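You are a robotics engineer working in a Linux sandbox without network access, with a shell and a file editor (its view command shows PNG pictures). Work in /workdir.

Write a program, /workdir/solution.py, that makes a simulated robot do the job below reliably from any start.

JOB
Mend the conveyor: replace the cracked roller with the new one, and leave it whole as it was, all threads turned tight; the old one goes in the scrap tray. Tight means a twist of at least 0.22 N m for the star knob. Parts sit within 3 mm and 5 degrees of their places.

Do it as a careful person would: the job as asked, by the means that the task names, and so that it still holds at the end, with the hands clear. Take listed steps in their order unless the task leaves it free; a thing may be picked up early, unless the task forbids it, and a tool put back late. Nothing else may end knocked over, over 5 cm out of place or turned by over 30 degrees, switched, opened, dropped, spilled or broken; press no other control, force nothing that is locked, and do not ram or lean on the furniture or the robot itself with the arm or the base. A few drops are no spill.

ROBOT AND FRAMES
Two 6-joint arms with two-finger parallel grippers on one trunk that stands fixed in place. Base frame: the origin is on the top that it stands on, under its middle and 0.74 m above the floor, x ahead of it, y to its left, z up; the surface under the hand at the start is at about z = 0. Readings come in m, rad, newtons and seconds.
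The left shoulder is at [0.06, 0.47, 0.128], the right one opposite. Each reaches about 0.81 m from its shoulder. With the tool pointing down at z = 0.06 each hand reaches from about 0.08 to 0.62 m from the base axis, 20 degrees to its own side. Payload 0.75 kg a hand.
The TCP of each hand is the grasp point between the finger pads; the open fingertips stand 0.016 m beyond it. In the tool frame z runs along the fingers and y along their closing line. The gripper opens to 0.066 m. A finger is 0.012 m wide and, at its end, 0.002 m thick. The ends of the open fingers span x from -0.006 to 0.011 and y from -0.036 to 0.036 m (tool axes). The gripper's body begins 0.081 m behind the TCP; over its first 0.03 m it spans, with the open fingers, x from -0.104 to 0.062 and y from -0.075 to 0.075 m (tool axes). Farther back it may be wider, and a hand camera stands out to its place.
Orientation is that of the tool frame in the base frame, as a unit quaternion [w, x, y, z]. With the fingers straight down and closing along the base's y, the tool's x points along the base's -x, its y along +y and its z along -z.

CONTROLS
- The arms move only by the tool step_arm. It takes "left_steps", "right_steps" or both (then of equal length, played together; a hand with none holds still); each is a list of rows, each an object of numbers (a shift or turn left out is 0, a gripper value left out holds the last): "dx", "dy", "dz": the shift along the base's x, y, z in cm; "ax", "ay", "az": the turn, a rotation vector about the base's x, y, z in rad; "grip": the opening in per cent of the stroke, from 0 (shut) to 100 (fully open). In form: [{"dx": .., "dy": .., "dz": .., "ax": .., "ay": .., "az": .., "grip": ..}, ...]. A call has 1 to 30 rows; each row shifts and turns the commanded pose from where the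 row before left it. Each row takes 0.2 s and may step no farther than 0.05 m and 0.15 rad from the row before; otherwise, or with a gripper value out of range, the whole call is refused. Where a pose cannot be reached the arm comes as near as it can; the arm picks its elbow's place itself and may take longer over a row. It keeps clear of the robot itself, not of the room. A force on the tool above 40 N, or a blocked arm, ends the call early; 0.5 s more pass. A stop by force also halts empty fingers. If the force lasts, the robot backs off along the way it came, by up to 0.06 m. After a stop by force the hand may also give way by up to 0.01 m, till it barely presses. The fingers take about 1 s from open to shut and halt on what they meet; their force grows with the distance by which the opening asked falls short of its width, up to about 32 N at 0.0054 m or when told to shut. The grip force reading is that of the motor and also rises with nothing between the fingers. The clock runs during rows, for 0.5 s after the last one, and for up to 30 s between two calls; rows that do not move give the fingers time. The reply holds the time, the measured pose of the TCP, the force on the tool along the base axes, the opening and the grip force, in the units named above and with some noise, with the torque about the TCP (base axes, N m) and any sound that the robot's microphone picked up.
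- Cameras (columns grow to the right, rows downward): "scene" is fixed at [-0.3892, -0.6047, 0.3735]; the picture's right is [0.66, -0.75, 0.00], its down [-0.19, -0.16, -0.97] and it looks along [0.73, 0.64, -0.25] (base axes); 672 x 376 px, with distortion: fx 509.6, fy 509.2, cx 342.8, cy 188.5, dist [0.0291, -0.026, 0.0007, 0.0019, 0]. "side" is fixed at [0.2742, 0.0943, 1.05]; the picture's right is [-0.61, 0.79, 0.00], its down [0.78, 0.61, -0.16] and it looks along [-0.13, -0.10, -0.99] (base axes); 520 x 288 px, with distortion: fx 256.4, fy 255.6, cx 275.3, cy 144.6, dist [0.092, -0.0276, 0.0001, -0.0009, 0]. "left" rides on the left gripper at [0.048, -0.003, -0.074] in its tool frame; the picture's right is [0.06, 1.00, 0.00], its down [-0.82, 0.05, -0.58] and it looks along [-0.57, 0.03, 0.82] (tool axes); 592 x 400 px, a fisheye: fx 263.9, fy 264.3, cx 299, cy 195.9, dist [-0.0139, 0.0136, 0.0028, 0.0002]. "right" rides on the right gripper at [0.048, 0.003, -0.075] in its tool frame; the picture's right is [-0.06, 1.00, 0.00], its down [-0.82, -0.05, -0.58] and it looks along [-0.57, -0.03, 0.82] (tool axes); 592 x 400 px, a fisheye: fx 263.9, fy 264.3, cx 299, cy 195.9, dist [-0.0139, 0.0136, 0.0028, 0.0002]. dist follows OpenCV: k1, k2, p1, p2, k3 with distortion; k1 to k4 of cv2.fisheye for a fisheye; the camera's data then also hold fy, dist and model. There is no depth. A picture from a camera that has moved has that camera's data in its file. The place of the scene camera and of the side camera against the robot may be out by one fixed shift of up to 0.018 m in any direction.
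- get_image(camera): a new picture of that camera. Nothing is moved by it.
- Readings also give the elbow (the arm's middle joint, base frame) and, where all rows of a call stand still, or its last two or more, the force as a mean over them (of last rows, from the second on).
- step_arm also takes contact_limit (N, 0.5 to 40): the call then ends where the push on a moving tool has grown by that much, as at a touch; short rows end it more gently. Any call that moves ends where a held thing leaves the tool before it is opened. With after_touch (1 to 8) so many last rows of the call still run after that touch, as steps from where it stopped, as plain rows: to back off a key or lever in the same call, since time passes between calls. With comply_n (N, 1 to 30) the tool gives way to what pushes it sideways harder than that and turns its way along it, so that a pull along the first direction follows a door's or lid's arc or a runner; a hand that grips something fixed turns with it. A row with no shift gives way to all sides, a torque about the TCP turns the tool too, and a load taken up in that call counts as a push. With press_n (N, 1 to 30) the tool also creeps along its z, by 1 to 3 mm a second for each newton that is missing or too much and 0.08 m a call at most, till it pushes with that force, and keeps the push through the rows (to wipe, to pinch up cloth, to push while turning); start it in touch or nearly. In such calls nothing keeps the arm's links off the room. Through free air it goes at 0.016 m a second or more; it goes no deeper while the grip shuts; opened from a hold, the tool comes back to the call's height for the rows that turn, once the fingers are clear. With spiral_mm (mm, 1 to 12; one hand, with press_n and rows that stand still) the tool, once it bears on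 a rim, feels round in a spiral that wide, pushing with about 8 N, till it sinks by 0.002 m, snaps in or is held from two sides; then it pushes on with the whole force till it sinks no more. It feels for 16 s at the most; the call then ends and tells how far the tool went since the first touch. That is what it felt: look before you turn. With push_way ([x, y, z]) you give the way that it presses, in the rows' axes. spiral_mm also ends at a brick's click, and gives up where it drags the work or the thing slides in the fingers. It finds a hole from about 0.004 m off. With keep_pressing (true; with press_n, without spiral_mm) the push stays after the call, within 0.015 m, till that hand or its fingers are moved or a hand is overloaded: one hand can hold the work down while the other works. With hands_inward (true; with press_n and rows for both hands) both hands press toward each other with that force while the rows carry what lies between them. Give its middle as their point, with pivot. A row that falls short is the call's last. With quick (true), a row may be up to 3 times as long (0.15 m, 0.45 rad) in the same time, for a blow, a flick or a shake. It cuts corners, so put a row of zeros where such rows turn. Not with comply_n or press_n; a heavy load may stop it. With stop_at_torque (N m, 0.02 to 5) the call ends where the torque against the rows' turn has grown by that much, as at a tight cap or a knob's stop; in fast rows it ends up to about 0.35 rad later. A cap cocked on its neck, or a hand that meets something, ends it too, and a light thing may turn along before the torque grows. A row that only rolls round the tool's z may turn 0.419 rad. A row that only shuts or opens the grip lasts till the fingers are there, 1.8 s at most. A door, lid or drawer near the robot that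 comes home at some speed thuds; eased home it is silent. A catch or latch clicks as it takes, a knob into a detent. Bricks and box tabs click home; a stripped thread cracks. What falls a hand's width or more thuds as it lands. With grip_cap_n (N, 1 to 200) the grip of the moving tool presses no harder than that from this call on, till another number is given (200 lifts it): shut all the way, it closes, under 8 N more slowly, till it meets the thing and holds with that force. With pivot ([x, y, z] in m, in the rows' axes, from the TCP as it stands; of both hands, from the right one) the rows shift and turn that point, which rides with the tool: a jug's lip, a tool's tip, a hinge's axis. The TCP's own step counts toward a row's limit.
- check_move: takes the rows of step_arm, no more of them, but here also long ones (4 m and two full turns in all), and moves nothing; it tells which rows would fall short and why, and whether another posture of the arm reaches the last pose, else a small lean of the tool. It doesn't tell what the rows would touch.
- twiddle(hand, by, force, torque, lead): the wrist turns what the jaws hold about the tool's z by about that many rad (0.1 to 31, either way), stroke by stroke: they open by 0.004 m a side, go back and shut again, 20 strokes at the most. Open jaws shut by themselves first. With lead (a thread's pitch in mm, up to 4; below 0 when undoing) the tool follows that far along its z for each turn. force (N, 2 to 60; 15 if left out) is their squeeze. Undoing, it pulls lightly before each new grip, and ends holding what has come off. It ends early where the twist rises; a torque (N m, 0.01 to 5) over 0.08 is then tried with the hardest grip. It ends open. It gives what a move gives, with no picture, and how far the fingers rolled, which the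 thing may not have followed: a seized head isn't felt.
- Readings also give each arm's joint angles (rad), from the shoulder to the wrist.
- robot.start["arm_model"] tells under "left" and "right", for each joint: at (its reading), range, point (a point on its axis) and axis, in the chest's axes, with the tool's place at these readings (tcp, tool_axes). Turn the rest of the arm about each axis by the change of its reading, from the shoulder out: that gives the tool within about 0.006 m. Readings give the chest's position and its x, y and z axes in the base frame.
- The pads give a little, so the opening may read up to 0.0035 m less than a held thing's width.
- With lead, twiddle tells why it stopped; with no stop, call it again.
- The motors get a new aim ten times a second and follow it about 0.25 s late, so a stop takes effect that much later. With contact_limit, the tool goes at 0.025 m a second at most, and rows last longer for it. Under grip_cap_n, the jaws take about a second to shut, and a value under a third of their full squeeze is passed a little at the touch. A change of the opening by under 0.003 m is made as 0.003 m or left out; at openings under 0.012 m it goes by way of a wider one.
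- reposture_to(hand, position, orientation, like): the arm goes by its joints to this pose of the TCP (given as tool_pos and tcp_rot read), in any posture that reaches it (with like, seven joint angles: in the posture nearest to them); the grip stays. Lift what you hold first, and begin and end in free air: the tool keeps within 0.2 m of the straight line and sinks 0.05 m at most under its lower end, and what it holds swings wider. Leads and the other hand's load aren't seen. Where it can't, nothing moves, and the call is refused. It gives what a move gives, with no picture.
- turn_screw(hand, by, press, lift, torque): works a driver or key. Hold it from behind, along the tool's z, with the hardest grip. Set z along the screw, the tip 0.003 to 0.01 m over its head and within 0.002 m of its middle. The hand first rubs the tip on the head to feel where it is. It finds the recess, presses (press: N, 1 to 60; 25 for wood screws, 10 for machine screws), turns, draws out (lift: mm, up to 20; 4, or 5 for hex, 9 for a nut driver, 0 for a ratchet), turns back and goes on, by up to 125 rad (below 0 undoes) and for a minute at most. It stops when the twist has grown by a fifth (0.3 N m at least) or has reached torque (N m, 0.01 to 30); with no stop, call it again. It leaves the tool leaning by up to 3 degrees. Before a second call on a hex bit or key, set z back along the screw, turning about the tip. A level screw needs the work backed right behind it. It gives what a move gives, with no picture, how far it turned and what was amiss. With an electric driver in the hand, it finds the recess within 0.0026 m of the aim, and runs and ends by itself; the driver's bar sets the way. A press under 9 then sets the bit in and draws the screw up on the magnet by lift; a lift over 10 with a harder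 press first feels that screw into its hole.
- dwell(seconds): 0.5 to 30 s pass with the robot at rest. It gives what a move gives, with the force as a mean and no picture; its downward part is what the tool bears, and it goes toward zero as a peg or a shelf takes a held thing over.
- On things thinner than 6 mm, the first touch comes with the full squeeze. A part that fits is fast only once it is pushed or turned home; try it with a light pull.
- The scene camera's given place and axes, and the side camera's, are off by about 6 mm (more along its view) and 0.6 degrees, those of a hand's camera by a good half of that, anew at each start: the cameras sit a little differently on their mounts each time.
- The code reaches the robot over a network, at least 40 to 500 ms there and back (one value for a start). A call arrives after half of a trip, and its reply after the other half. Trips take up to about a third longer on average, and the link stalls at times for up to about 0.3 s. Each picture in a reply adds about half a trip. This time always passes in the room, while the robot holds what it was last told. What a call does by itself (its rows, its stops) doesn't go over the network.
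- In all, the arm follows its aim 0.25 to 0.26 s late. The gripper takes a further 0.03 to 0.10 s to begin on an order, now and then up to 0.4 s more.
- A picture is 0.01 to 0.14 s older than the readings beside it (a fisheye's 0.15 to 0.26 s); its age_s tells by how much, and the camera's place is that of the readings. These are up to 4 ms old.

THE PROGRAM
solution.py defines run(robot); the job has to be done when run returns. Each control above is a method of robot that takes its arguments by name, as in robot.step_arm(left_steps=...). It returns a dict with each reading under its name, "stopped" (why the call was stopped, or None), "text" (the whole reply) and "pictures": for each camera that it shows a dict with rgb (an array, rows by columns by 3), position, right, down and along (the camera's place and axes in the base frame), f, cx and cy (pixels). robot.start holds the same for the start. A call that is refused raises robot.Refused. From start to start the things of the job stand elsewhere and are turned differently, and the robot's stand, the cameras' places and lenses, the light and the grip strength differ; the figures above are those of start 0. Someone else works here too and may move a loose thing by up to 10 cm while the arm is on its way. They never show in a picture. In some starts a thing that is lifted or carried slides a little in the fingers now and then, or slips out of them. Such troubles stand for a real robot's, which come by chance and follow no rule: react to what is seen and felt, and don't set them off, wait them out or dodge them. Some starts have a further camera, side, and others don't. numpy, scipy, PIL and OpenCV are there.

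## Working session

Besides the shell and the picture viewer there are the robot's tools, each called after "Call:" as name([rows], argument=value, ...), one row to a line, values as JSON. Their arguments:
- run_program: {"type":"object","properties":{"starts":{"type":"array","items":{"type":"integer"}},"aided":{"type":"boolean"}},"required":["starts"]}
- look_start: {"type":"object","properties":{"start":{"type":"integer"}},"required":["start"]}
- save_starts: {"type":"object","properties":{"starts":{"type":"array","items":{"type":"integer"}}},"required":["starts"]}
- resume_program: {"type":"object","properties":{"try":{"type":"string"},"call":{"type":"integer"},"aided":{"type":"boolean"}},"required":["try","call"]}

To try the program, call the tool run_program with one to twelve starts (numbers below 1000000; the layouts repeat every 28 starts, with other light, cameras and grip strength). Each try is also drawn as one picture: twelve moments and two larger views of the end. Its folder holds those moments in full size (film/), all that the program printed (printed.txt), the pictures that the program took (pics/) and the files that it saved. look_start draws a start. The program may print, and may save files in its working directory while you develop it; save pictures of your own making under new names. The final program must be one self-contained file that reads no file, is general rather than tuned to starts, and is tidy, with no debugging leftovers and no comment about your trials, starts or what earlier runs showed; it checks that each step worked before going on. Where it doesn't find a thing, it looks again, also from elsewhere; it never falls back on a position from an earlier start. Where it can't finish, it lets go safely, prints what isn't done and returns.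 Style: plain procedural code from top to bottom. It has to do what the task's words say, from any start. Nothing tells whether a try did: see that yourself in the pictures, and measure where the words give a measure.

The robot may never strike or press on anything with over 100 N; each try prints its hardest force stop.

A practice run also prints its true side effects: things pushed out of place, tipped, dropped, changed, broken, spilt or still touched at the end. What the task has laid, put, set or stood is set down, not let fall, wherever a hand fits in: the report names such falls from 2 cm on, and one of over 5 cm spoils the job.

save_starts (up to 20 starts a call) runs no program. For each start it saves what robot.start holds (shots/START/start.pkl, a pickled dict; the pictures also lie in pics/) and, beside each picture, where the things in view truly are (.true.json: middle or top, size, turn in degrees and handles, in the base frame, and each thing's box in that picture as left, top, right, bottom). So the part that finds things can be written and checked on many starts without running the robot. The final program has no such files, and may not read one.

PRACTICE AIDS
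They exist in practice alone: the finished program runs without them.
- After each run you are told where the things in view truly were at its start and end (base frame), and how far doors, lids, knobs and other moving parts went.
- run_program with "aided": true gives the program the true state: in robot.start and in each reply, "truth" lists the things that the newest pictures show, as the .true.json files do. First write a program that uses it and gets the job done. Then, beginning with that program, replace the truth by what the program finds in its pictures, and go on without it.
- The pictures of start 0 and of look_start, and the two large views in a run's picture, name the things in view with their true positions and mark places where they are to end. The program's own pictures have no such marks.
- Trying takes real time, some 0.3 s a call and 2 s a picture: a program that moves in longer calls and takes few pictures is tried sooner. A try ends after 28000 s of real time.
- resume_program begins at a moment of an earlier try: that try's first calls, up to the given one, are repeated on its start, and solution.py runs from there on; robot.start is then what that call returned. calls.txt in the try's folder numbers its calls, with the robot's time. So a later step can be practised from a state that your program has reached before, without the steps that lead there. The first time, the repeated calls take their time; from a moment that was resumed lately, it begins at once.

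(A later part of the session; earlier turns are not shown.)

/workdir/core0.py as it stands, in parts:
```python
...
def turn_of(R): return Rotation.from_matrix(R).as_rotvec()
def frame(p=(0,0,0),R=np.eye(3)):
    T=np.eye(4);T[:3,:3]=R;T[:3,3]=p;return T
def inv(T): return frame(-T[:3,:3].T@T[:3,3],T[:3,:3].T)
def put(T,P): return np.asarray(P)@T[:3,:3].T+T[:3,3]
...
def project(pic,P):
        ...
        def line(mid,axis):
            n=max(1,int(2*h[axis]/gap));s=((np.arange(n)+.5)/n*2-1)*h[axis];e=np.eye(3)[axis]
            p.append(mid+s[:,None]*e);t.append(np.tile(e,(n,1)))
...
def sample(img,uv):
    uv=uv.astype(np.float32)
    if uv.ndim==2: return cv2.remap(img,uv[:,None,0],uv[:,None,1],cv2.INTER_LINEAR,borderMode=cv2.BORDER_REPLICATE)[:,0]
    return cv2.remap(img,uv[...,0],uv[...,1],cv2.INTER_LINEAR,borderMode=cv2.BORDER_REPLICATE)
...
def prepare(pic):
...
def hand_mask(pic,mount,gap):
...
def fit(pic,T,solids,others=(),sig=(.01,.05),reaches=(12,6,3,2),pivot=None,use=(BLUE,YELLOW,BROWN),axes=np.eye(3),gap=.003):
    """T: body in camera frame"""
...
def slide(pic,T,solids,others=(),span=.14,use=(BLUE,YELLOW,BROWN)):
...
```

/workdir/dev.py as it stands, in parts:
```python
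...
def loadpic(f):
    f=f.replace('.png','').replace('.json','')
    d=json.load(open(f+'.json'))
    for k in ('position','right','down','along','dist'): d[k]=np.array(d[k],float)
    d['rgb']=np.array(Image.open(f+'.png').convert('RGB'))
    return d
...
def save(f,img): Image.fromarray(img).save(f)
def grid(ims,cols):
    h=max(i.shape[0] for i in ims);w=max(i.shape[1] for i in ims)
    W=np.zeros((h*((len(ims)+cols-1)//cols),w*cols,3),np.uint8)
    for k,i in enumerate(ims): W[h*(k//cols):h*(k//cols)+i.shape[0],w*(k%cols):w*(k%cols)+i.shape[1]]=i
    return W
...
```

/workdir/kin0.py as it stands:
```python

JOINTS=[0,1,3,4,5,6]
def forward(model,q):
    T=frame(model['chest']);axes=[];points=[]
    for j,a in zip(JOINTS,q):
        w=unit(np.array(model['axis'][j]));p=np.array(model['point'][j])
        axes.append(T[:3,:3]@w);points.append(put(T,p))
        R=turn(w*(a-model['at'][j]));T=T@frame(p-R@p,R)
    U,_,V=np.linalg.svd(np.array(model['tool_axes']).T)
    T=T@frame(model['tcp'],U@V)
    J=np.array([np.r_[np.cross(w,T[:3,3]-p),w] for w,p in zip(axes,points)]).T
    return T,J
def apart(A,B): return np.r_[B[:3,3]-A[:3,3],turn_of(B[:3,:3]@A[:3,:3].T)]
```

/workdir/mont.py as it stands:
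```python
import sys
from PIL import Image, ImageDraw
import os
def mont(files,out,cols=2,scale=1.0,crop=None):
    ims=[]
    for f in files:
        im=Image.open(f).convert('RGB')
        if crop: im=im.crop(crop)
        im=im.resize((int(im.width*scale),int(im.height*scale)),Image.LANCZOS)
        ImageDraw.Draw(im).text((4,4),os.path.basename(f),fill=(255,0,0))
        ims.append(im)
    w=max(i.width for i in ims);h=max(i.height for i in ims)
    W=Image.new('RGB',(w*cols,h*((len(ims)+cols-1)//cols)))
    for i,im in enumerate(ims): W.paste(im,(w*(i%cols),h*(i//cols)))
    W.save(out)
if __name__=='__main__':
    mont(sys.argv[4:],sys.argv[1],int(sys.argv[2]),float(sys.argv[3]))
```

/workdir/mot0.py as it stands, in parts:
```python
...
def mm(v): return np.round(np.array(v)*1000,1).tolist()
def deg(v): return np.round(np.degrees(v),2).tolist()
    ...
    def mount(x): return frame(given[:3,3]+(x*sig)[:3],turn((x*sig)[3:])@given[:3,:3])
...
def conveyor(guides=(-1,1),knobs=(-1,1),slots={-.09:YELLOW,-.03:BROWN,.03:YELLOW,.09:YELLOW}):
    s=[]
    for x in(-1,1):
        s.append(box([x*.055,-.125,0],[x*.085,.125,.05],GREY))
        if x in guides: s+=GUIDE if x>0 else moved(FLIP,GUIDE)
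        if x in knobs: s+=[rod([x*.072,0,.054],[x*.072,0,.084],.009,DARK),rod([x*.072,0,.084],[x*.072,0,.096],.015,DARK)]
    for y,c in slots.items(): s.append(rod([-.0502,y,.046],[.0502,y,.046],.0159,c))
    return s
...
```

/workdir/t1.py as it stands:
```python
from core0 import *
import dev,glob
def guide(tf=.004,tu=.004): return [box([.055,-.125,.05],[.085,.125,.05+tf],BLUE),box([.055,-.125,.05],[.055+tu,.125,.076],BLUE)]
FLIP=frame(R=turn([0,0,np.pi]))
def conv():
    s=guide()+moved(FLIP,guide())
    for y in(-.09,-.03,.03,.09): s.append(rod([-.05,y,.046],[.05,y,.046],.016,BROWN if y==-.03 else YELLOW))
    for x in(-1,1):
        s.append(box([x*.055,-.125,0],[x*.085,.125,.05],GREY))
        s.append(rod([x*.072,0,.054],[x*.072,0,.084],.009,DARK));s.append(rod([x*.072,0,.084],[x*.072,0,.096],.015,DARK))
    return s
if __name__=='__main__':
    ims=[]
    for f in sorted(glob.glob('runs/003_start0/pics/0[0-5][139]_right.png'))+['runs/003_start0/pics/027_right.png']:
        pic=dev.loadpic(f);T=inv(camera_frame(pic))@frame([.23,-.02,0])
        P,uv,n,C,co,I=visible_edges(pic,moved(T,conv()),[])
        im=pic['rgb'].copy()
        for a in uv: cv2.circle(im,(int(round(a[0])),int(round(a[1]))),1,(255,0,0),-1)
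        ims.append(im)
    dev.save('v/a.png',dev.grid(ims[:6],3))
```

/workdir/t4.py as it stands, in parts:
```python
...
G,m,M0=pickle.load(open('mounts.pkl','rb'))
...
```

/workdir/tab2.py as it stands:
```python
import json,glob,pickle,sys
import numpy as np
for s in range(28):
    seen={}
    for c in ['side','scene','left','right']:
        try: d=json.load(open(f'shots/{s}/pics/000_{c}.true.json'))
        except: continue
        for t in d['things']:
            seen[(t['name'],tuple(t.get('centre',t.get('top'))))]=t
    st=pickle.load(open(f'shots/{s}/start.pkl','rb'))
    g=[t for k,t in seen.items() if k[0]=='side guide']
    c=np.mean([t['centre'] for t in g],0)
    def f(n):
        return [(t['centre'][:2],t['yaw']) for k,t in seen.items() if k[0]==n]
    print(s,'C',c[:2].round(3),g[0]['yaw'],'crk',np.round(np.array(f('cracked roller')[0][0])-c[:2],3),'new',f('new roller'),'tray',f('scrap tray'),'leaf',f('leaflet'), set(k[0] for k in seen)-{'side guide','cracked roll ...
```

View /workdir/start0/pics/000_scene.png

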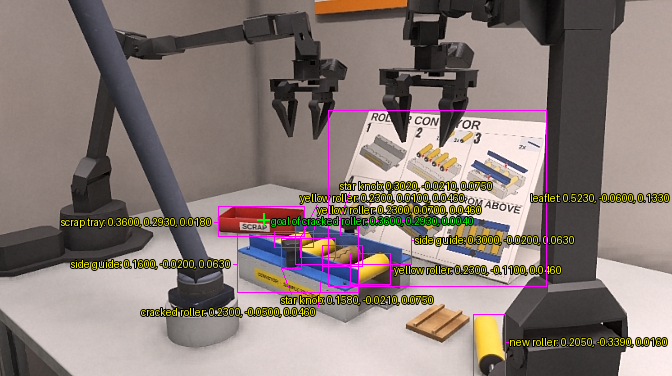

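```bash
cd /workdir && cat runs/011_start0/o.txt | tail -50; ls runs/011_start0/pics; tail -30 runs/011_start0/calls.txt | cut -c1-200; python3 tab2.py
```

```text
30 43.0 STOP stopped in row 14 (right hand): the arm was blocked (hand on something outside); the commanded pose is now the measured one
34 47.5 settle right 4 [-0.5, -0.5, 0.1] [-0.1, -0.08, 0.16]
35 48.5 shut [-71.2, 0.5, 99.0] tilt [0.04, 0.13] q6 0.995 gap 30.8 32.1 F [-0.2  3.1 -1.1] [-0.19, 0.09, -0.02] 
36 51.2 turned [-72.4, 1.2, 100.0] tilt [0.53, -0.31] q6 -3.054 gap 30.8 32.3 F [-0.6 -0.4 -4.2] [0.23, 0.45, -0.06] 
45 66.7 settle right 7 [0.6, -0.4, -0.4] [-0.24, -0.14, 0.35]
46 67.8 shut [-72.3, 0.5, 99.7] tilt [-0.03, 0.25] q6 1.965 gap 30.8 32.0 F [-0.1  2.7  4.2] [-0.13, 0.14, -0.01] 
47 71.0 turned [-72.2, 1.9, 100.5] tilt [0.01, -0.74] q6 -3.049 gap 30.8 31.9 F [-0.6  3.3  9.9] [-0.15, -0.11, -0.06] 
50 77.1 settle right 2 [0.6, 0.3, -0.7] [-0.01, 0.1, 0.12]
51 78.1 shut [-72.1, 0.7, 100.8] tilt [0.16, 0.23] q6 1.963 gap 30.8 32.3 F [ 1.  -2.6  0.3] [-0.02, 0.0, 0.01] 
52 81.2 turned [-72.3, 1.7, 101.5] tilt [0.28, -0.84] q6 -3.047 gap 30.8 32.1 F [-0.8 -3.1  8.5] [0.19, -0.08, -0.07] 
56 88.1 settle right 3 [-0.9, 0.2, 0.0] [-0.01, -0.29, 0.13]
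57 89.1 shut [-71.0, 0.1, 101.3] tilt [-0.28, 0.05] q6 1.951 gap 30.8 31.6 F [-0.9  0.  -2.9] [-0.11, 0.02, -0.02] 
58 92.2 turned [-72.5, 0.7, 102.4] tilt [-0.01, -0.86] q6 -3.051 gap 30.8 32.0 F [-1.2 -2.1  0.4] [0.14, -0.07, -0.03] 
59 93.2 pull [-72.6, 0.6, 102.8] tilt [-0.0, -1.62] q6 -3.047 gap 30.8 32.1 F [  0.    0.5 -14.7] [0.28, 0.22, 0.06] 
61 98.1 settle right 1 [-0.2, -0.5, -0.8] [0.32, 0.05, 0.35]
62 99.1 shut [-72.2, 0.9, 102.5] tilt [-0.14, -0.17] q6 1.983 gap 30.8 32.1 F [1.9 6.  0.8] [-0.11, -0.01, -0.01] 
63 102.3 turned [-72.1, 1.7, 103.6] tilt [0.02, -0.13] q6 -3.03 gap 30.8 32.0 F [1.  6.5 1.1] [0.02, 0.17, -0.04] 
64 103.2 pull [-72.0, 1.7, 103.6] tilt [0.01, -0.2] q6 -3.028 gap 30.8 32.1 F [  1.5   5.6 -20. ] [0.29, 0.05, 0.05] 
67 109.2 settle right 2 [0.3, -0.7, -0.3] [-0.1, -0.11, 0.03]
68 110.3 shut [-72.2, 0.7, 103.0] tilt [-0.11, 0.11] q6 1.998 gap 30.8 31.5 F [1.2 4.9 0. ] [-0.11, 0.09, 0.01] 
69 113.6 turned [-72.3, 1.7, 103.7] tilt [0.19, 0.04] q6 -3.011 gap 30.8 32.0 F [ 0.9  4.5 -0.6] [0.34, 0.28, -0.04] 
70 114.5 pull [-72.4, 1.7, 104.0] tilt [0.25, -0.53] q6 -3.009 gap 30.8 31.8 F [  0.7   0.8 -17. ] [0.32, 0.14, 0.05] 
74 121.4 settle right 3 [-0.3, 0.4, 0.8] [-0.0, 0.09, 0.09]
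75 122.4 shut [-71.6, -0.1, 103.8] tilt [-0.11, 0.04] q6 2.018 gap 30.8 31.5 F [ 0.  -1.7  0.3] [0.14, -0.07, -0.02] 
76 125.6 turned [-71.9, 1.0, 106.8] tilt [0.05, -0.47] q6 -2.997 gap 30.8 31.9 F [0.2 0.9 0.8] [-0.08, 0.04, 0.0] 
77 126.5 pull [-71.4, 0.8, 114.0] tilt [0.23, -1.02] q6 -2.99 gap 30.8 31.9 F [-0.9 -0.5 -2.3] [0.14, -0.02, 0.05] 
79 128.8 up [-70.6, 0.9, 141.6] tilt [0.3, -1.95] q6 -2.986 gap 30.8 32.2 F [ 1.2 -0.7 -4. ] [0.1, 0.03, -0.03] 
81 128.8 {'name': 'star knob', 'centre': [0.16, -0.019, 0.118], 'size': [0.032, 0.032, 0.042], 'yaw': 79.0, 'tilt': 2, 'foot_top_z': [0.096, 0.14]}
93 147.3 settle right 3 [0.5, 0.1, 0.4] [0.05, 0.03, -0.15]
93 147.3 over table [-160.5, -160.1, 54.6] tilt [0.03, -0.05] q6 1.491 gap 30.4 32.4 F [-0.6 -1.3 -1.7] [-0.11, -0.02, 0.01] 
95 148.4 lower 0.05 [-159.9, -160.6, 49.3] tilt [0.01, -0.29] q6 1.491 gap 30.4 31.6 F [0.5 1.7 2.4] [-0.13, 0.02, 0.01] 
96 149.4 lower 0.047 [-159.8, -160.6, 46.6] tilt [0.03, -0.29] q6 1.494 gap 30.4 31.7 F [-0.8  0.2  1.2] [-0.13, -0.01, 0.02] 
97 150.4 lower 0.044 [-160.8, -160.9, 43.6] tilt [-0.2, -0.16] q6 1.489 gap 30.4 32.4 F [-0.9 -0.2  5.3] [-0.15, -0.03, 0.02] 
98 151.3 lower 0.041 [-160.7, -160.1, 43.5] tilt [-0.25, 0.13] q6 1.489 gap 30.4 31.6 F [-1.  -4.4 17. ] [-0.21, -0.08, 0.05] 
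99 152.7 opened [-160.7, -160.0, 43.5] tilt [-0.24, 0.15] q6 1.487 gap 49.7 0.1 F [ 0.  -0.2 -0.6] [0.07, -0.01, 0.0] 
103 154.8 [{'name': 'star knob', 'centre': [0.302, -0.021, 0.075], 'size': [0.032, 0.032, 0.042], 'yaw': -90.0, 'tilt': 0, 'foot_top_z': [0.054, 0.096]}, {'name': 'star knob', 'centre': [0.066, -0.181, 0.021], 'size': [0.032, 0.032, 0.042], 'yaw': -169.0, 'tilt': 0, 'foot_top_z': [0.0, 0.042]}]
113 167.7 settle right 7 [0.8, 2.3, 2.0] [0.41, -0.24, 0.19]
115 168.5 correct right 349 0.88 [-5.2, 8.5, -2.9] [2.09, -1.29, 0.37] at [-58.8, -3.0, 107.3] stale [-1.2, -0.2, 0.1]
117 170.8 settle right 2 [-0.0, 0.1, -0.0] [-0.03, 0.14, -0.08]
120 174.1 settle right 3 [-0.5, 0.2, -0.1] [0.19, -0.03, 0.08]
122 174.8 correct right 254 0.76 [-5.0, 8.6, -3.0] [2.2, -1.22, 0.31] at [-57.5, -0.5, 79.2] stale [-1.2, -0.5, -0.1]
123 176.0 gripped [-56.2, 0.0, 79.4] tilt [-0.08, -0.02] q6 -0.265 gap 3.2 32.1 F [ 0.3 -0.2 -0.4] [-0.06, 0.03, -0.01] 
124 176.0 correct right 209 0.76 [-4.5, 8.6, -3.1] [2.19, -1.01, 0.48] at [-56.9, -0.4, 79.3] stale [-1.3, -0.5, -0.0]
125 177.6 lift [-56.5, -0.1, 82.7] tilt [-0.1, -0.07] q6 -0.262 gap 3.2 32.0 F [ 0.8  0.3 -4.1] [0.14, -0.01, 0.06] 
126 178.6 lift [-56.5, -0.5, 87.3] tilt [0.01, -0.03] q6 -0.258 gap 3.2 31.5 F [ 1.5  0.7 -4.6] [0.12, -0.02, 0.0] 
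127 179.6 lift [-56.6, 0.5, 91.8] tilt [0.0, -0.08] q6 -0.258 gap 3.2 32.4 F [ 0.6  0.1 -4.6] [0.1, -0.02, -0.03] 
128 180.7 lift [-56.2, 0.9, 99.7] tilt [0.02, -0.05] q6 -0.258 gap 3.2 31.9 F [ 1.4  0.8 -4.4] [0.1, -0.06, 0.04] 
130 180.7 [{'name': 'side guide', 'centre': [0.3, -0.02, 0.063], 'size': [0.25, 0.03, 0.026], 'yaw': -90.0, 'tilt': 0, 'foot_top_z': [0.05, 0.076]}, {'name': 'side guide', 'centre': [0.159, -0.019, 0.083], 'size': [0.25, 0.03, 0.026], 'yaw': 90.0, 'tilt': 0, 'foot_top_z': [0.07, 0.097]}]
132 183.8 away [-109.0, -120.6, 142.9] tilt [0.14, 0.53] q6 -0.202 gap 3.2 32.0 F [ 1.3  3.9 -0.2] [-0.11, -0.01, 0.05] 
134 183.8 [{'name': 'side guide', 'centre': [0.3, -0.02, 0.063], 'size': [0.25, 0.03, 0.026], 'yaw': -90.0, 'tilt': 0, 'foot_top_z': [0.05, 0.076]}, {'name': 'side guide', 'centre': [0.106, -0.14, 0.127], 'size': [0.25, 0.03, 0.026], 'yaw': 90.0, 'tilt': 1, 'foot_top_z': [0.113, 0.142]}]
111_left.json
111_left.png
118_right.json
118_right.png
127_right.json
127_right.png
128_scene.json
128_scene.png
141_right.json
141_right.png
149_right.json
149_right.png
151_right.json
151_right.png
156_right.json
156_right.png
157_scene.json
157_scene.png
160_right.json
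160_right.png
161_scene.json
161_scene.png
164_left.json
164_left.png
168_left.json
168_left.png
173_left.json
173_left.png
179_left.json
179_left.png
121 174.8 s step_arm
122 174.9 s get_image
123 176.0 s step_arm
124 176.1 s get_image
125 177.6 s step_arm
126 178.6 s step_arm
127 179.6 s step_arm
128 180.7 s step_arm
129 180.7 s get_image
130 180.8 s get_image
131 182.0 s step_arm
132 183.8 s step_arm
133 183.8 s get_image
134 183.9 s get_image
135 185.8 s step_arm
136 186.5 s step_arm
137 186.6 s get_image
138 188.4 s step_arm
139 190.0 s step_arm
140 190.8 s step_arm
141 190.8 s get_image
142 194.1 s step_arm
143 195.3 s step_arm
144 196.0 s step_arm
145 196.1 s get_image
146 197.3 s step_arm
147 202.5 s step_arm
148 203.7 s step_arm
149 204.4 s step_arm
150 204.5 s get_image
0 C [ 0.23 -0.02] -90.0 crk [ 0.   -0.03] new [([0.205, -0.339], -60.0)] tray [([0.36, 0.293], -60.0)] leaf [([0.523, -0.06], -90.0)] set() True
1 C [ 0.28 -0.12] -90.0 crk [ 0.   -0.03] new [([0.416, -0.327], -156.0)] tray [([0.237, 0.168], -59.0)] leaf [([0.601, -0.091], -90.0)] set() True
2 C [ 0.23 -0.12] -90.0 crk [ 0.   -0.03] new [([0.373, -0.086], -171.0)] tray [([0.228, 0.159], -67.0)] leaf [([0.535, -0.214], -96.0)] set() True
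3 C [ 0.18 -0.07] -90.0 crk [ 0.   -0.03] new [([0.041, -0.256], -71.0)] tray [([0.24, 0.195], -70.0)] leaf [([0.444, -0.15], -104.0)] set() True
4 C [ 0.18 -0.02] -90.0 crk [ 0.   -0.03] new [([0.055, -0.194], 137.0)] tray [([0.246, 0.254], -97.0)] leaf [([0.467, -0.084], -93.0)] set() True
5 C [ 0.18 -0.12] -90.0 crk [ 0.   -0.03] new [([0.201, -0.29], -90.0)] tray [([0.242, 0.165], -100.0)] leaf [([0.43, -0.23], -91.0)] set() True
6 C [0.18 0.03] -90.0 crk [ 0.   -0.03] new [([0.242, -0.268], 58.0)] tray [([0.235, 0.351], -121.0)] leaf [([0.43, -0.06], -93.0)] set() True
7 C [0.18 0.08] -90.0 crk [ 0.   -0.03] new [([0.253, -0.111], 78.0)] tray [([0.267, 0.385], -113.0)] leaf [] set() True
8 C [0.28 0.08] -90.0 crk [ 0.   -0.03] new [([0.36, -0.102], -106.0)] tray [([0.25, 0.401], -97.0)] leaf [([0.548, 0.124], -91.0)] set() True
9 C [ 0.33 -0.07] -90.0 crk [ 0.   -0.03] new [([0.351, -0.376], -135.0)] tray [([0.28, 0.232], -86.0)] leaf [([0.607, -0.16], -84.0)] set() True
10 C [ 0.28 -0.07] -90.0 crk [ 0.   -0.03] new [([0.43, -0.138], -180.0)] tray [([0.343, 0.256], -99.0)] leaf [([0.59, -0.107], -87.0)] set() True
11 C [ 0.18 -0.02] -90.0 crk [ 0.   -0.03] new [([0.302, -0.07], 179.0)] tray [([0.268, 0.211], -117.0)] leaf [([0.446, -0.151], -93.0)] set() True
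12 C [ 0.33 -0.12] -90.0 crk [ 0.   -0.03] new [([0.483, -0.194], -3.0)] tray [([0.303, 0.165], -80.0)] leaf [([0.632, -0.198], -91.0)] set() True
13 C [ 0.28 -0.02] -90.0 crk [ 0.   -0.03] new [([0.299, -0.187], 75.0)] tray [([0.364, 0.227], -95.0)] leaf [([0.564, 0.004], -95.0)] set() True
14 C [0.23 0.03] -90.0 crk [ 0.   -0.03] new [([0.282, -0.156], 78.0)] tray [([0.399, 0.3], -60.0)] leaf [([0.504, -0.056], -93.0)] set() True
15 C [ 0.28 -0.02] -90.0 crk [ 0.   -0.03] new [([0.251, -0.319], 75.0)] tray [([0.31, 0.311], -56.0)] leaf [([0.547, -0.048], -91.0)] set() True
16 C [ 0.18 -0.07] -90.0 crk [ 0.   -0.03] new [([0.21, -0.415], -120.0)] tray [([0.168, 0.19], -91.0)] leaf [([0.452, -0.081], -88.0)] set() True
17 C [0.28 0.03] -90.0 crk [ 0.   -0.03] new [([0.374, -0.306], 46.0)] tray [([0.329, 0.35], -80.0)] leaf [([0.545, 0.044], -91.0)] set() True
18 C [ 0.28 -0.02] -90.0 crk [ 0.   -0.03] new [([0.106, -0.281], 122.0)] tray [([0.4, 0.228], -61.0)] leaf [([0.564, -0.163], -83.0)] set() True
19 C [0.28 0.03] -90.0 crk [ 0.   -0.03] new [([0.142, 0.013], 6.0)] tray [([0.345, 0.356], -62.0)] leaf [([0.571, 0.052], -84.0)] set() True
20 C [0.18 0.03] -90.0 crk [ 0.   -0.03] new [([0.186, -0.28], -65.0)] tray [([0.343, 0.298], -62.0)] leaf [([0.444, -0.074], -75.0)] set() True
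21 C [ 0.18 -0.12] -90.0 crk [ 0.   -0.03] new [([0.132, -0.273], -107.0)] tray [] leaf [([0.471, -0.157], -94.0)] set() True
22 C [0.23 0.03] -90.0 crk [ 0.   -0.03] new [([0.255, -0.327], 111.0)] tray [([0.259, 0.354], -65.0)] leaf [([0.476, -0.06], -93.0)] set() True
23 C [ 0.18 -0.02] -90.0 crk [ 0.   -0.03] new [([0.004, -0.199], 69.0)] tray [([0.137, 0.241], -59.0)] leaf [([0.45, -0.063], -90.0)] set() True
24 C [0.33 0.08] -90.0 crk [ 0.   -0.03] new [([0.164, -0.122], 92.0)] tray [([0.377, 0.334], -107.0)] leaf [([0.636, 0.076], -86.0)] set() True
25 C [ 0.33 -0.02] -90.0 crk [ 0.   -0.03] new [([0.119, -0.168], 13.0)] tray [([0.288, 0.217], -64.0)] leaf [([0.559, -0.132], -96.0)] set() True
26 C [0.33 0.08] -90.0 crk [ 0.   -0.03] new [([0.387, -0.23], 39.0)] tray [([0.388, 0.409], -120.0)] leaf [([0.566, -0.07], -88.0)] set() True
27 C [ 0.23 -0.12] -90.0 crk [ 0.   -0.03] new [([0.078, -0.142], -6.0)] tray [([0.417, 0.15], -101.0)] leaf [([0.471, -0.184], -94.0)] set() True
```

```bash
cd /workdir && python3 mont.py v/a.png 2 1.4 runs/011_start0/pics/{164,168,173,179}_left.png
```

```text
(no output)
```

View /workdir/v/a.png

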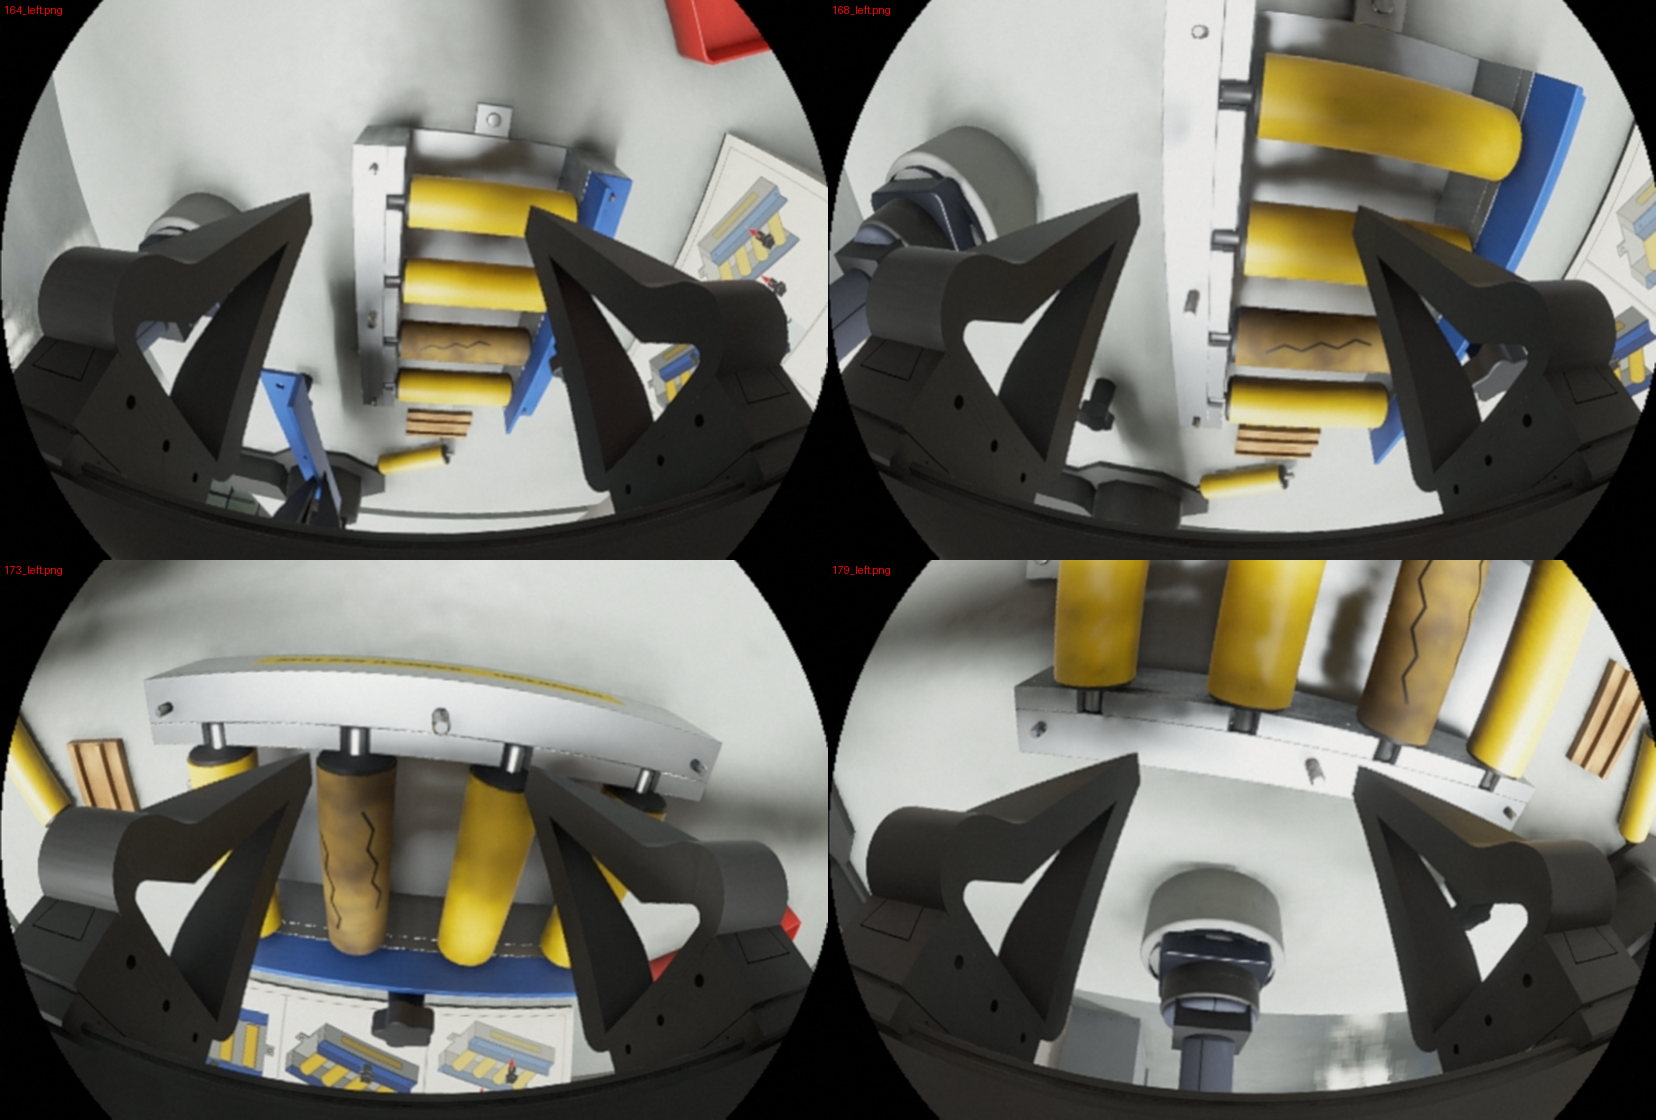

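```bash
cd /workdir && cat > t7.py <<'EOF'
exec(open('core0.py').read());exec(open('kin0.py').read());exec(open('mot0.py').read())
import dev,pickle
from t4 import mount,M0,draw
M=mount(0,'left');ims=[];Ts={}
for n in (164,168,173,179):
    pic=prepare(dev.loadpic(f'runs/011_start0/pics/{n}_left.png'));pic['mask']=hand_mask(pic,M,.0661)
    read=pic['T']@inv(M0['left']);W=frame([.23,-.02,0])
    T=inv(read@M)@W;sol=conveyor(guides=(1,),knobs=(1,))
    T=slide(pic,T,sol);T,info=fit(pic,T,sol,pivot=inv(M)[:3,3])
    true=W@inv(T)@inv(M)
    print(n,info['n'],round(info['share'],2),round(info['rms'],2),mm(true[:3,3]-read[:3,3]),deg(turn_of(true[:3,:3]@read[:3,:3].T)),mm(info['sd']),mm(inv(T)[:3,3]))
    Ts[n]=T
    s=6000
    ys=np.arange(-.13,.13,1/s);xs=np.arange(-.09,-.045,1/s)
    X,Y=np.meshgrid(xs,ys,indexing='ij')
    P=np.stack([X,Y,0*X+.05],-1)
    im=sample(pic['rgb'],project(pic,put(T,P)))
    im=im.copy()
    for y in np.arange(-.12,.121,.01): cv2.line(im,(int((y+.13)*s),0),(int((y+.13)*s),10),(255,0,0),1);cv2.putText(im,'%d'%round(y*1000),(int((y+.13)*s)-8,22),0,.35,(255,0,0),1)
    for x in np.arange(-.085,-.049,.005): cv2.line(im,(0,int((x+.09)*s)),(10,int((x+.09)*s)),(255,0,0),1);cv2.putText(im,'%d'%round(x*1000),(10,int((x+.09)*s)+3),0,.35,(255,0,0),1)
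    ims.append(im)
pickle.dump(Ts,open('T011.pkl','wb'))
dev.save('v/a.png',dev.grid(ims,1))
EOF
python3 t7.py
```

```text
164 447 0.88 0.37 [-5.2, -3.2, 2.5] [-2.24, 1.62, 1.83] [0.9, 0.6, 0.8, 3.3, 5.0, 3.2] [-44.1, 185.6, 250.7]
168 335 0.73 0.39 [-5.2, -3.5, 2.9] [-1.93, 1.71, 2.13] [0.4, 0.3, 0.4, 2.4, 4.4, 2.7] [-52.6, 110.7, 181.1]
173 290 0.85 0.51 [-3.5, -2.4, 3.7] [-2.22, 2.52, 1.89] [0.5, 1.3, 0.7, 12.8, 5.8, 2.7] [-104.4, -5.6, 178.4]
179 176 0.79 0.29 [-5.3, -3.0, 3.0] [-1.48, 2.23, 1.73] [0.3, 0.2, 0.7, 9.2, 4.2, 2.5] [-11.8, 39.5, 182.0]
```

View /workdir/v/a.png

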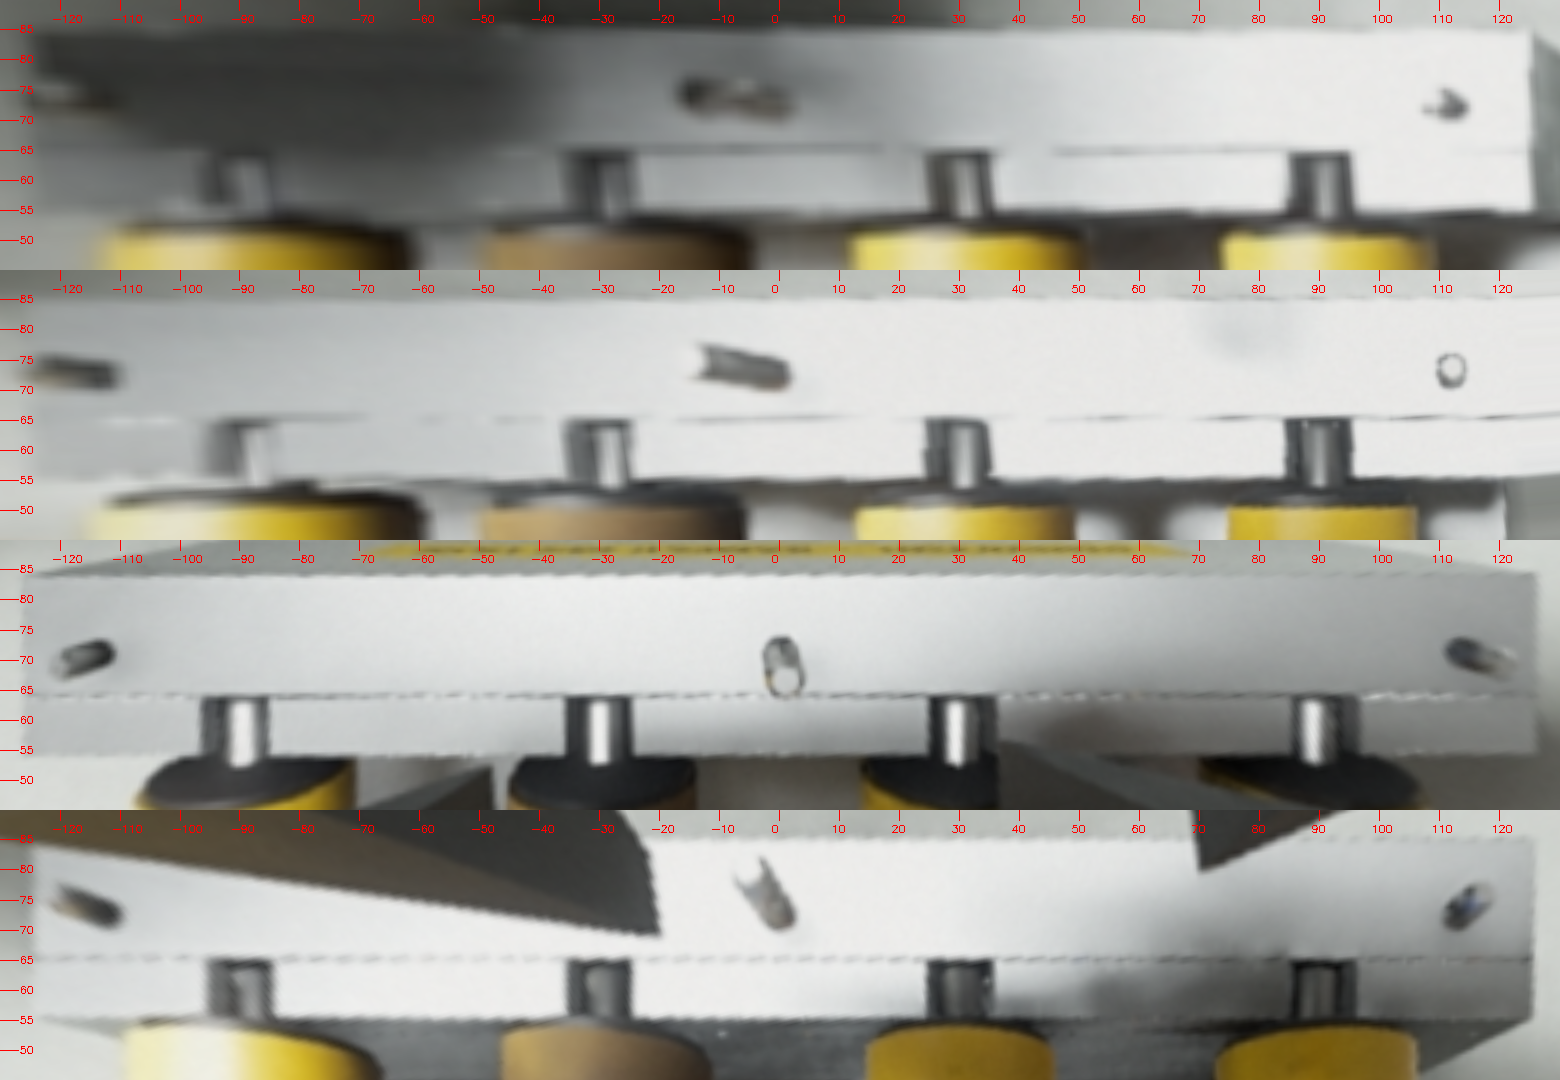

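```bash
cd /workdir && ls -la --time-style=full-iso runs/006_start0 runs/006_start2 runs/006_start0/pics runs/006_start2/pics | cut -c30- | head -60; python3 - <<'EOF'
import pickle,numpy as np
d=pickle.load(open('shots/0/start.pkl','rb'))
np.set_printoptions(precision=4,suppress=True)
for h in('left','right'):
    for k,v in d['arm_model'][h].items(): print(h,k,np.array(v).tolist())
for s in (1,2,3,15):
    d=pickle.load(open(f'shots/{s}/start.pkl','rb'));print(d['chest position'],d['left_tool_pos'],d['right_tool_pos'],d['arm_model']['left']['point'][0])
EOF
```

```text
4096 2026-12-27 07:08:12.895799135 +0000 .
4096 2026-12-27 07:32:24.251733956 +0000 ..
1102 1970-01-01 00:00:00.000000000 +0000 calls.txt
9536 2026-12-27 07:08:04.043011800 +0000 d.npy
4096 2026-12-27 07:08:12.871799136 +0000 film
2334 1970-01-01 00:00:00.000000000 +0000 film.png
  99 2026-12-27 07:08:04.043011800 +0000 o.txt
4096 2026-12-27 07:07:01.712338841 +0000 pics
   0 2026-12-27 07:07:01.663983622 +0000 printed.txt
3035 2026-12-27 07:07:01.122176401 +0000 solution.py



96 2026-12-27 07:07:01.712338841 +0000 .
96 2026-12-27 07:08:12.895799135 +0000 ..
73 1970-01-01 00:00:00.000000000 +0000 000_left.json
93 1970-01-01 00:00:00.000000000 +0000 000_left.png
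77 1970-01-01 00:00:00.000000000 +0000 000_right.json
09 1970-01-01 00:00:00.000000000 +0000 000_right.png
77 1970-01-01 00:00:00.000000000 +0000 000_scene.json
47 1970-01-01 00:00:00.000000000 +0000 000_scene.png
73 1970-01-01 00:00:00.000000000 +0000 000_side.json
28 1970-01-01 00:00:00.000000000 +0000 000_side.png



4096 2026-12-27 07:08:12.991799131 +0000 .
4096 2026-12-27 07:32:24.251733956 +0000 ..
1102 1970-01-01 00:00:00.000000000 +0000 calls.txt
9536 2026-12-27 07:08:05.624856841 +0000 d.npy
4096 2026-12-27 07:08:12.979799131 +0000 film
4049 1970-01-01 00:00:00.000000000 +0000 film.png
  99 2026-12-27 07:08:05.624856841 +0000 o.txt
4096 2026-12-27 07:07:02.016719181 +0000 pics
   0 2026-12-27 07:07:01.985605414 +0000 printed.txt
3035 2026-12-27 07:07:01.441690529 +0000 solution.py



96 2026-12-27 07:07:02.016719181 +0000 .
96 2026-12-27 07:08:12.991799131 +0000 ..
71 1970-01-01 00:00:00.000000000 +0000 000_left.json
63 1970-01-01 00:00:00.000000000 +0000 000_left.png
75 1970-01-01 00:00:00.000000000 +0000 000_right.json
31 1970-01-01 00:00:00.000000000 +0000 000_right.png
77 1970-01-01 00:00:00.000000000 +0000 000_scene.json
98 1970-01-01 00:00:00.000000000 +0000 000_scene.png
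77 1970-01-01 00:00:00.000000000 +0000 000_side.json
15 1970-01-01 00:00:00.000000000 +0000 000_side.png
left at [0.90967, 0.31346, 0.0, 1.09362, 0.0, 1.75179, 0.90408]
left range [[-3.05433, 3.05433], [-1.81514, 1.22173], [0.0, 0.0], [0.03491, 3.10669], [-3.05433, 3.05433], [-1.8326, 2.19911], [-3.05433, 3.05433]]
left point [[0.06, 0.47, -0.048], [0.06, 0.47, 0.0], [0.06, 0.47, 0.0], [0.1516, 0.3523, 0.2671], [0.2727, 0.1965, 0.2997], [0.3333, 0.1186, 0.316], [0.3322, 0.1201, 0.2112]]
left axis [[0.0, 0.0, -1.0], [0.7893, 0.614, 0.0], [0.0, 0.0, 0.0], [0.7893, 0.614, 0.0], [-0.6058, 0.7787, -0.163], [0.7893, 0.614, 0.0], [0.0105, -0.0136, 0.9999]]
left slides [False, False, False, False, False, False, False]
left tcp [0.3313, 0.1214, 0.1162]
left tool_axes [[-0.9999, 0.0048, 0.0098], [0.0049, 0.9999, 0.0136], [-0.0097, 0.0136, -0.9999]]
right at [0.87458, 0.10332, 0.0, 1.31266, 0.00052, 1.7394, 0.87074]
right range [[-3.05433, 3.05433], [-1.81514, 1.22173], [0.0, 0.0], [0.03491, 3.10669], [-3.05433, 3.05433], [-1.8326, 2.19911], [-3.05433, 3.05433]]
right point [[0.06, -0.47, -0.048], [0.06, -0.47, 0.0], [0.06, -0.47, 0.0], [0.1178, -0.4008, 0.2923], [0.2445, -0.2492, 0.3231], [0.3079, -0.1734, 0.3385], [0.3069, -0.1745, 0.2338]]
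right axis [[0.0, 0.0, 1.0], [-0.7673, 0.6413, 0.0], [0.0, 0.0, 0.0], [-0.7673, 0.6413, 0.0], [0.6336, 0.7581, 0.1541], [-0.7673, 0.6412, 0.0005], [-0.0092, -0.0103, -0.9999]]
right slides [False, False, False, False, False, False, False]
right tcp [0.3061, -0.1754, 0.1388]
right tool_axes [[-1.0, -0.0031, 0.0085], [-0.0032, 0.9999, -0.0103], [-0.0084, -0.0103, -0.9999]]
[-0.0001, -0.0001, 0.128] [0.3477, 0.0576, 0.2439] [0.3629, -0.3376, 0.246] [0.06, 0.47, -0.048]
[0.0001, -0.0001, 0.1281] [0.3425, 0.0832, 0.2437] [0.3246, -0.2625, 0.2455] [0.06, 0.47, -0.048]
[-0.0001, -0.0001, 0.128] [0.2877, 0.0179, 0.2435] [0.3519, -0.2226, 0.2449] [0.06, 0.47, -0.048]
[-0.0001, 0.0001, 0.1281] [0.3312, 0.1214, 0.2451] [0.3314, -0.1209, 0.2738] [0.06, 0.47, -0.048]
```

```bash
cd /workdir && python3 - <<'EOF'
import dev,glob
from PIL import Image
import numpy as np
a=np.array(Image.open('shots/0/pics/000_scene.png').convert('RGB')) if glob.glob('shots/0/pics/000_scene.png') else None
print(glob.glob('shots/0/pics/*'))
print(glob.glob('runs/011_start0/film/*'))
EOF
```

```text
['shots/0/pics/000_scene.png', 'shots/0/pics/000_left.json', 'shots/0/pics/000_left.png', 'shots/0/pics/000_side.true.json', 'shots/0/pics/000_scene.json', 'shots/0/pics/000_scene.true.json', 'shots/0/pics/000_right.true.json', 'shots/0/pics/000_right.png', 'shots/0/pics/000_left.true.json', 'shots/0/pics/000_side.json', 'shots/0/pics/000_right.json', 'shots/0/pics/000_side.png']
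['runs/011_start0/film/09_163s.png', 'runs/011_start0/film/07_120s.png', 'runs/011_start0/film/10_184s.png', 'runs/011_start0/film/03_51s.png', 'runs/011_start0/film/11_205s.png', 'runs/011_start0/film/04_71s.png', 'runs/011_start0/film/01_16s.png', 'runs/011_start0/film/05_87s.png', 'runs/011_start0/film/02_33s.png', 'runs/011_start0/film/00_0s.png', 'runs/011_start0/film/06_98s.png', 'runs/011_start0/film/08_145s.png']
```

```bash
cd /workdir && python3 mont.py v/a.png 3 1.0 runs/011_start0/pics/{118,127,141,149,151,156,160}_right.png runs/011_start0/pics/111_left.png runs/011_start0/pics/157_scene.png
```

```text
(no output)
```

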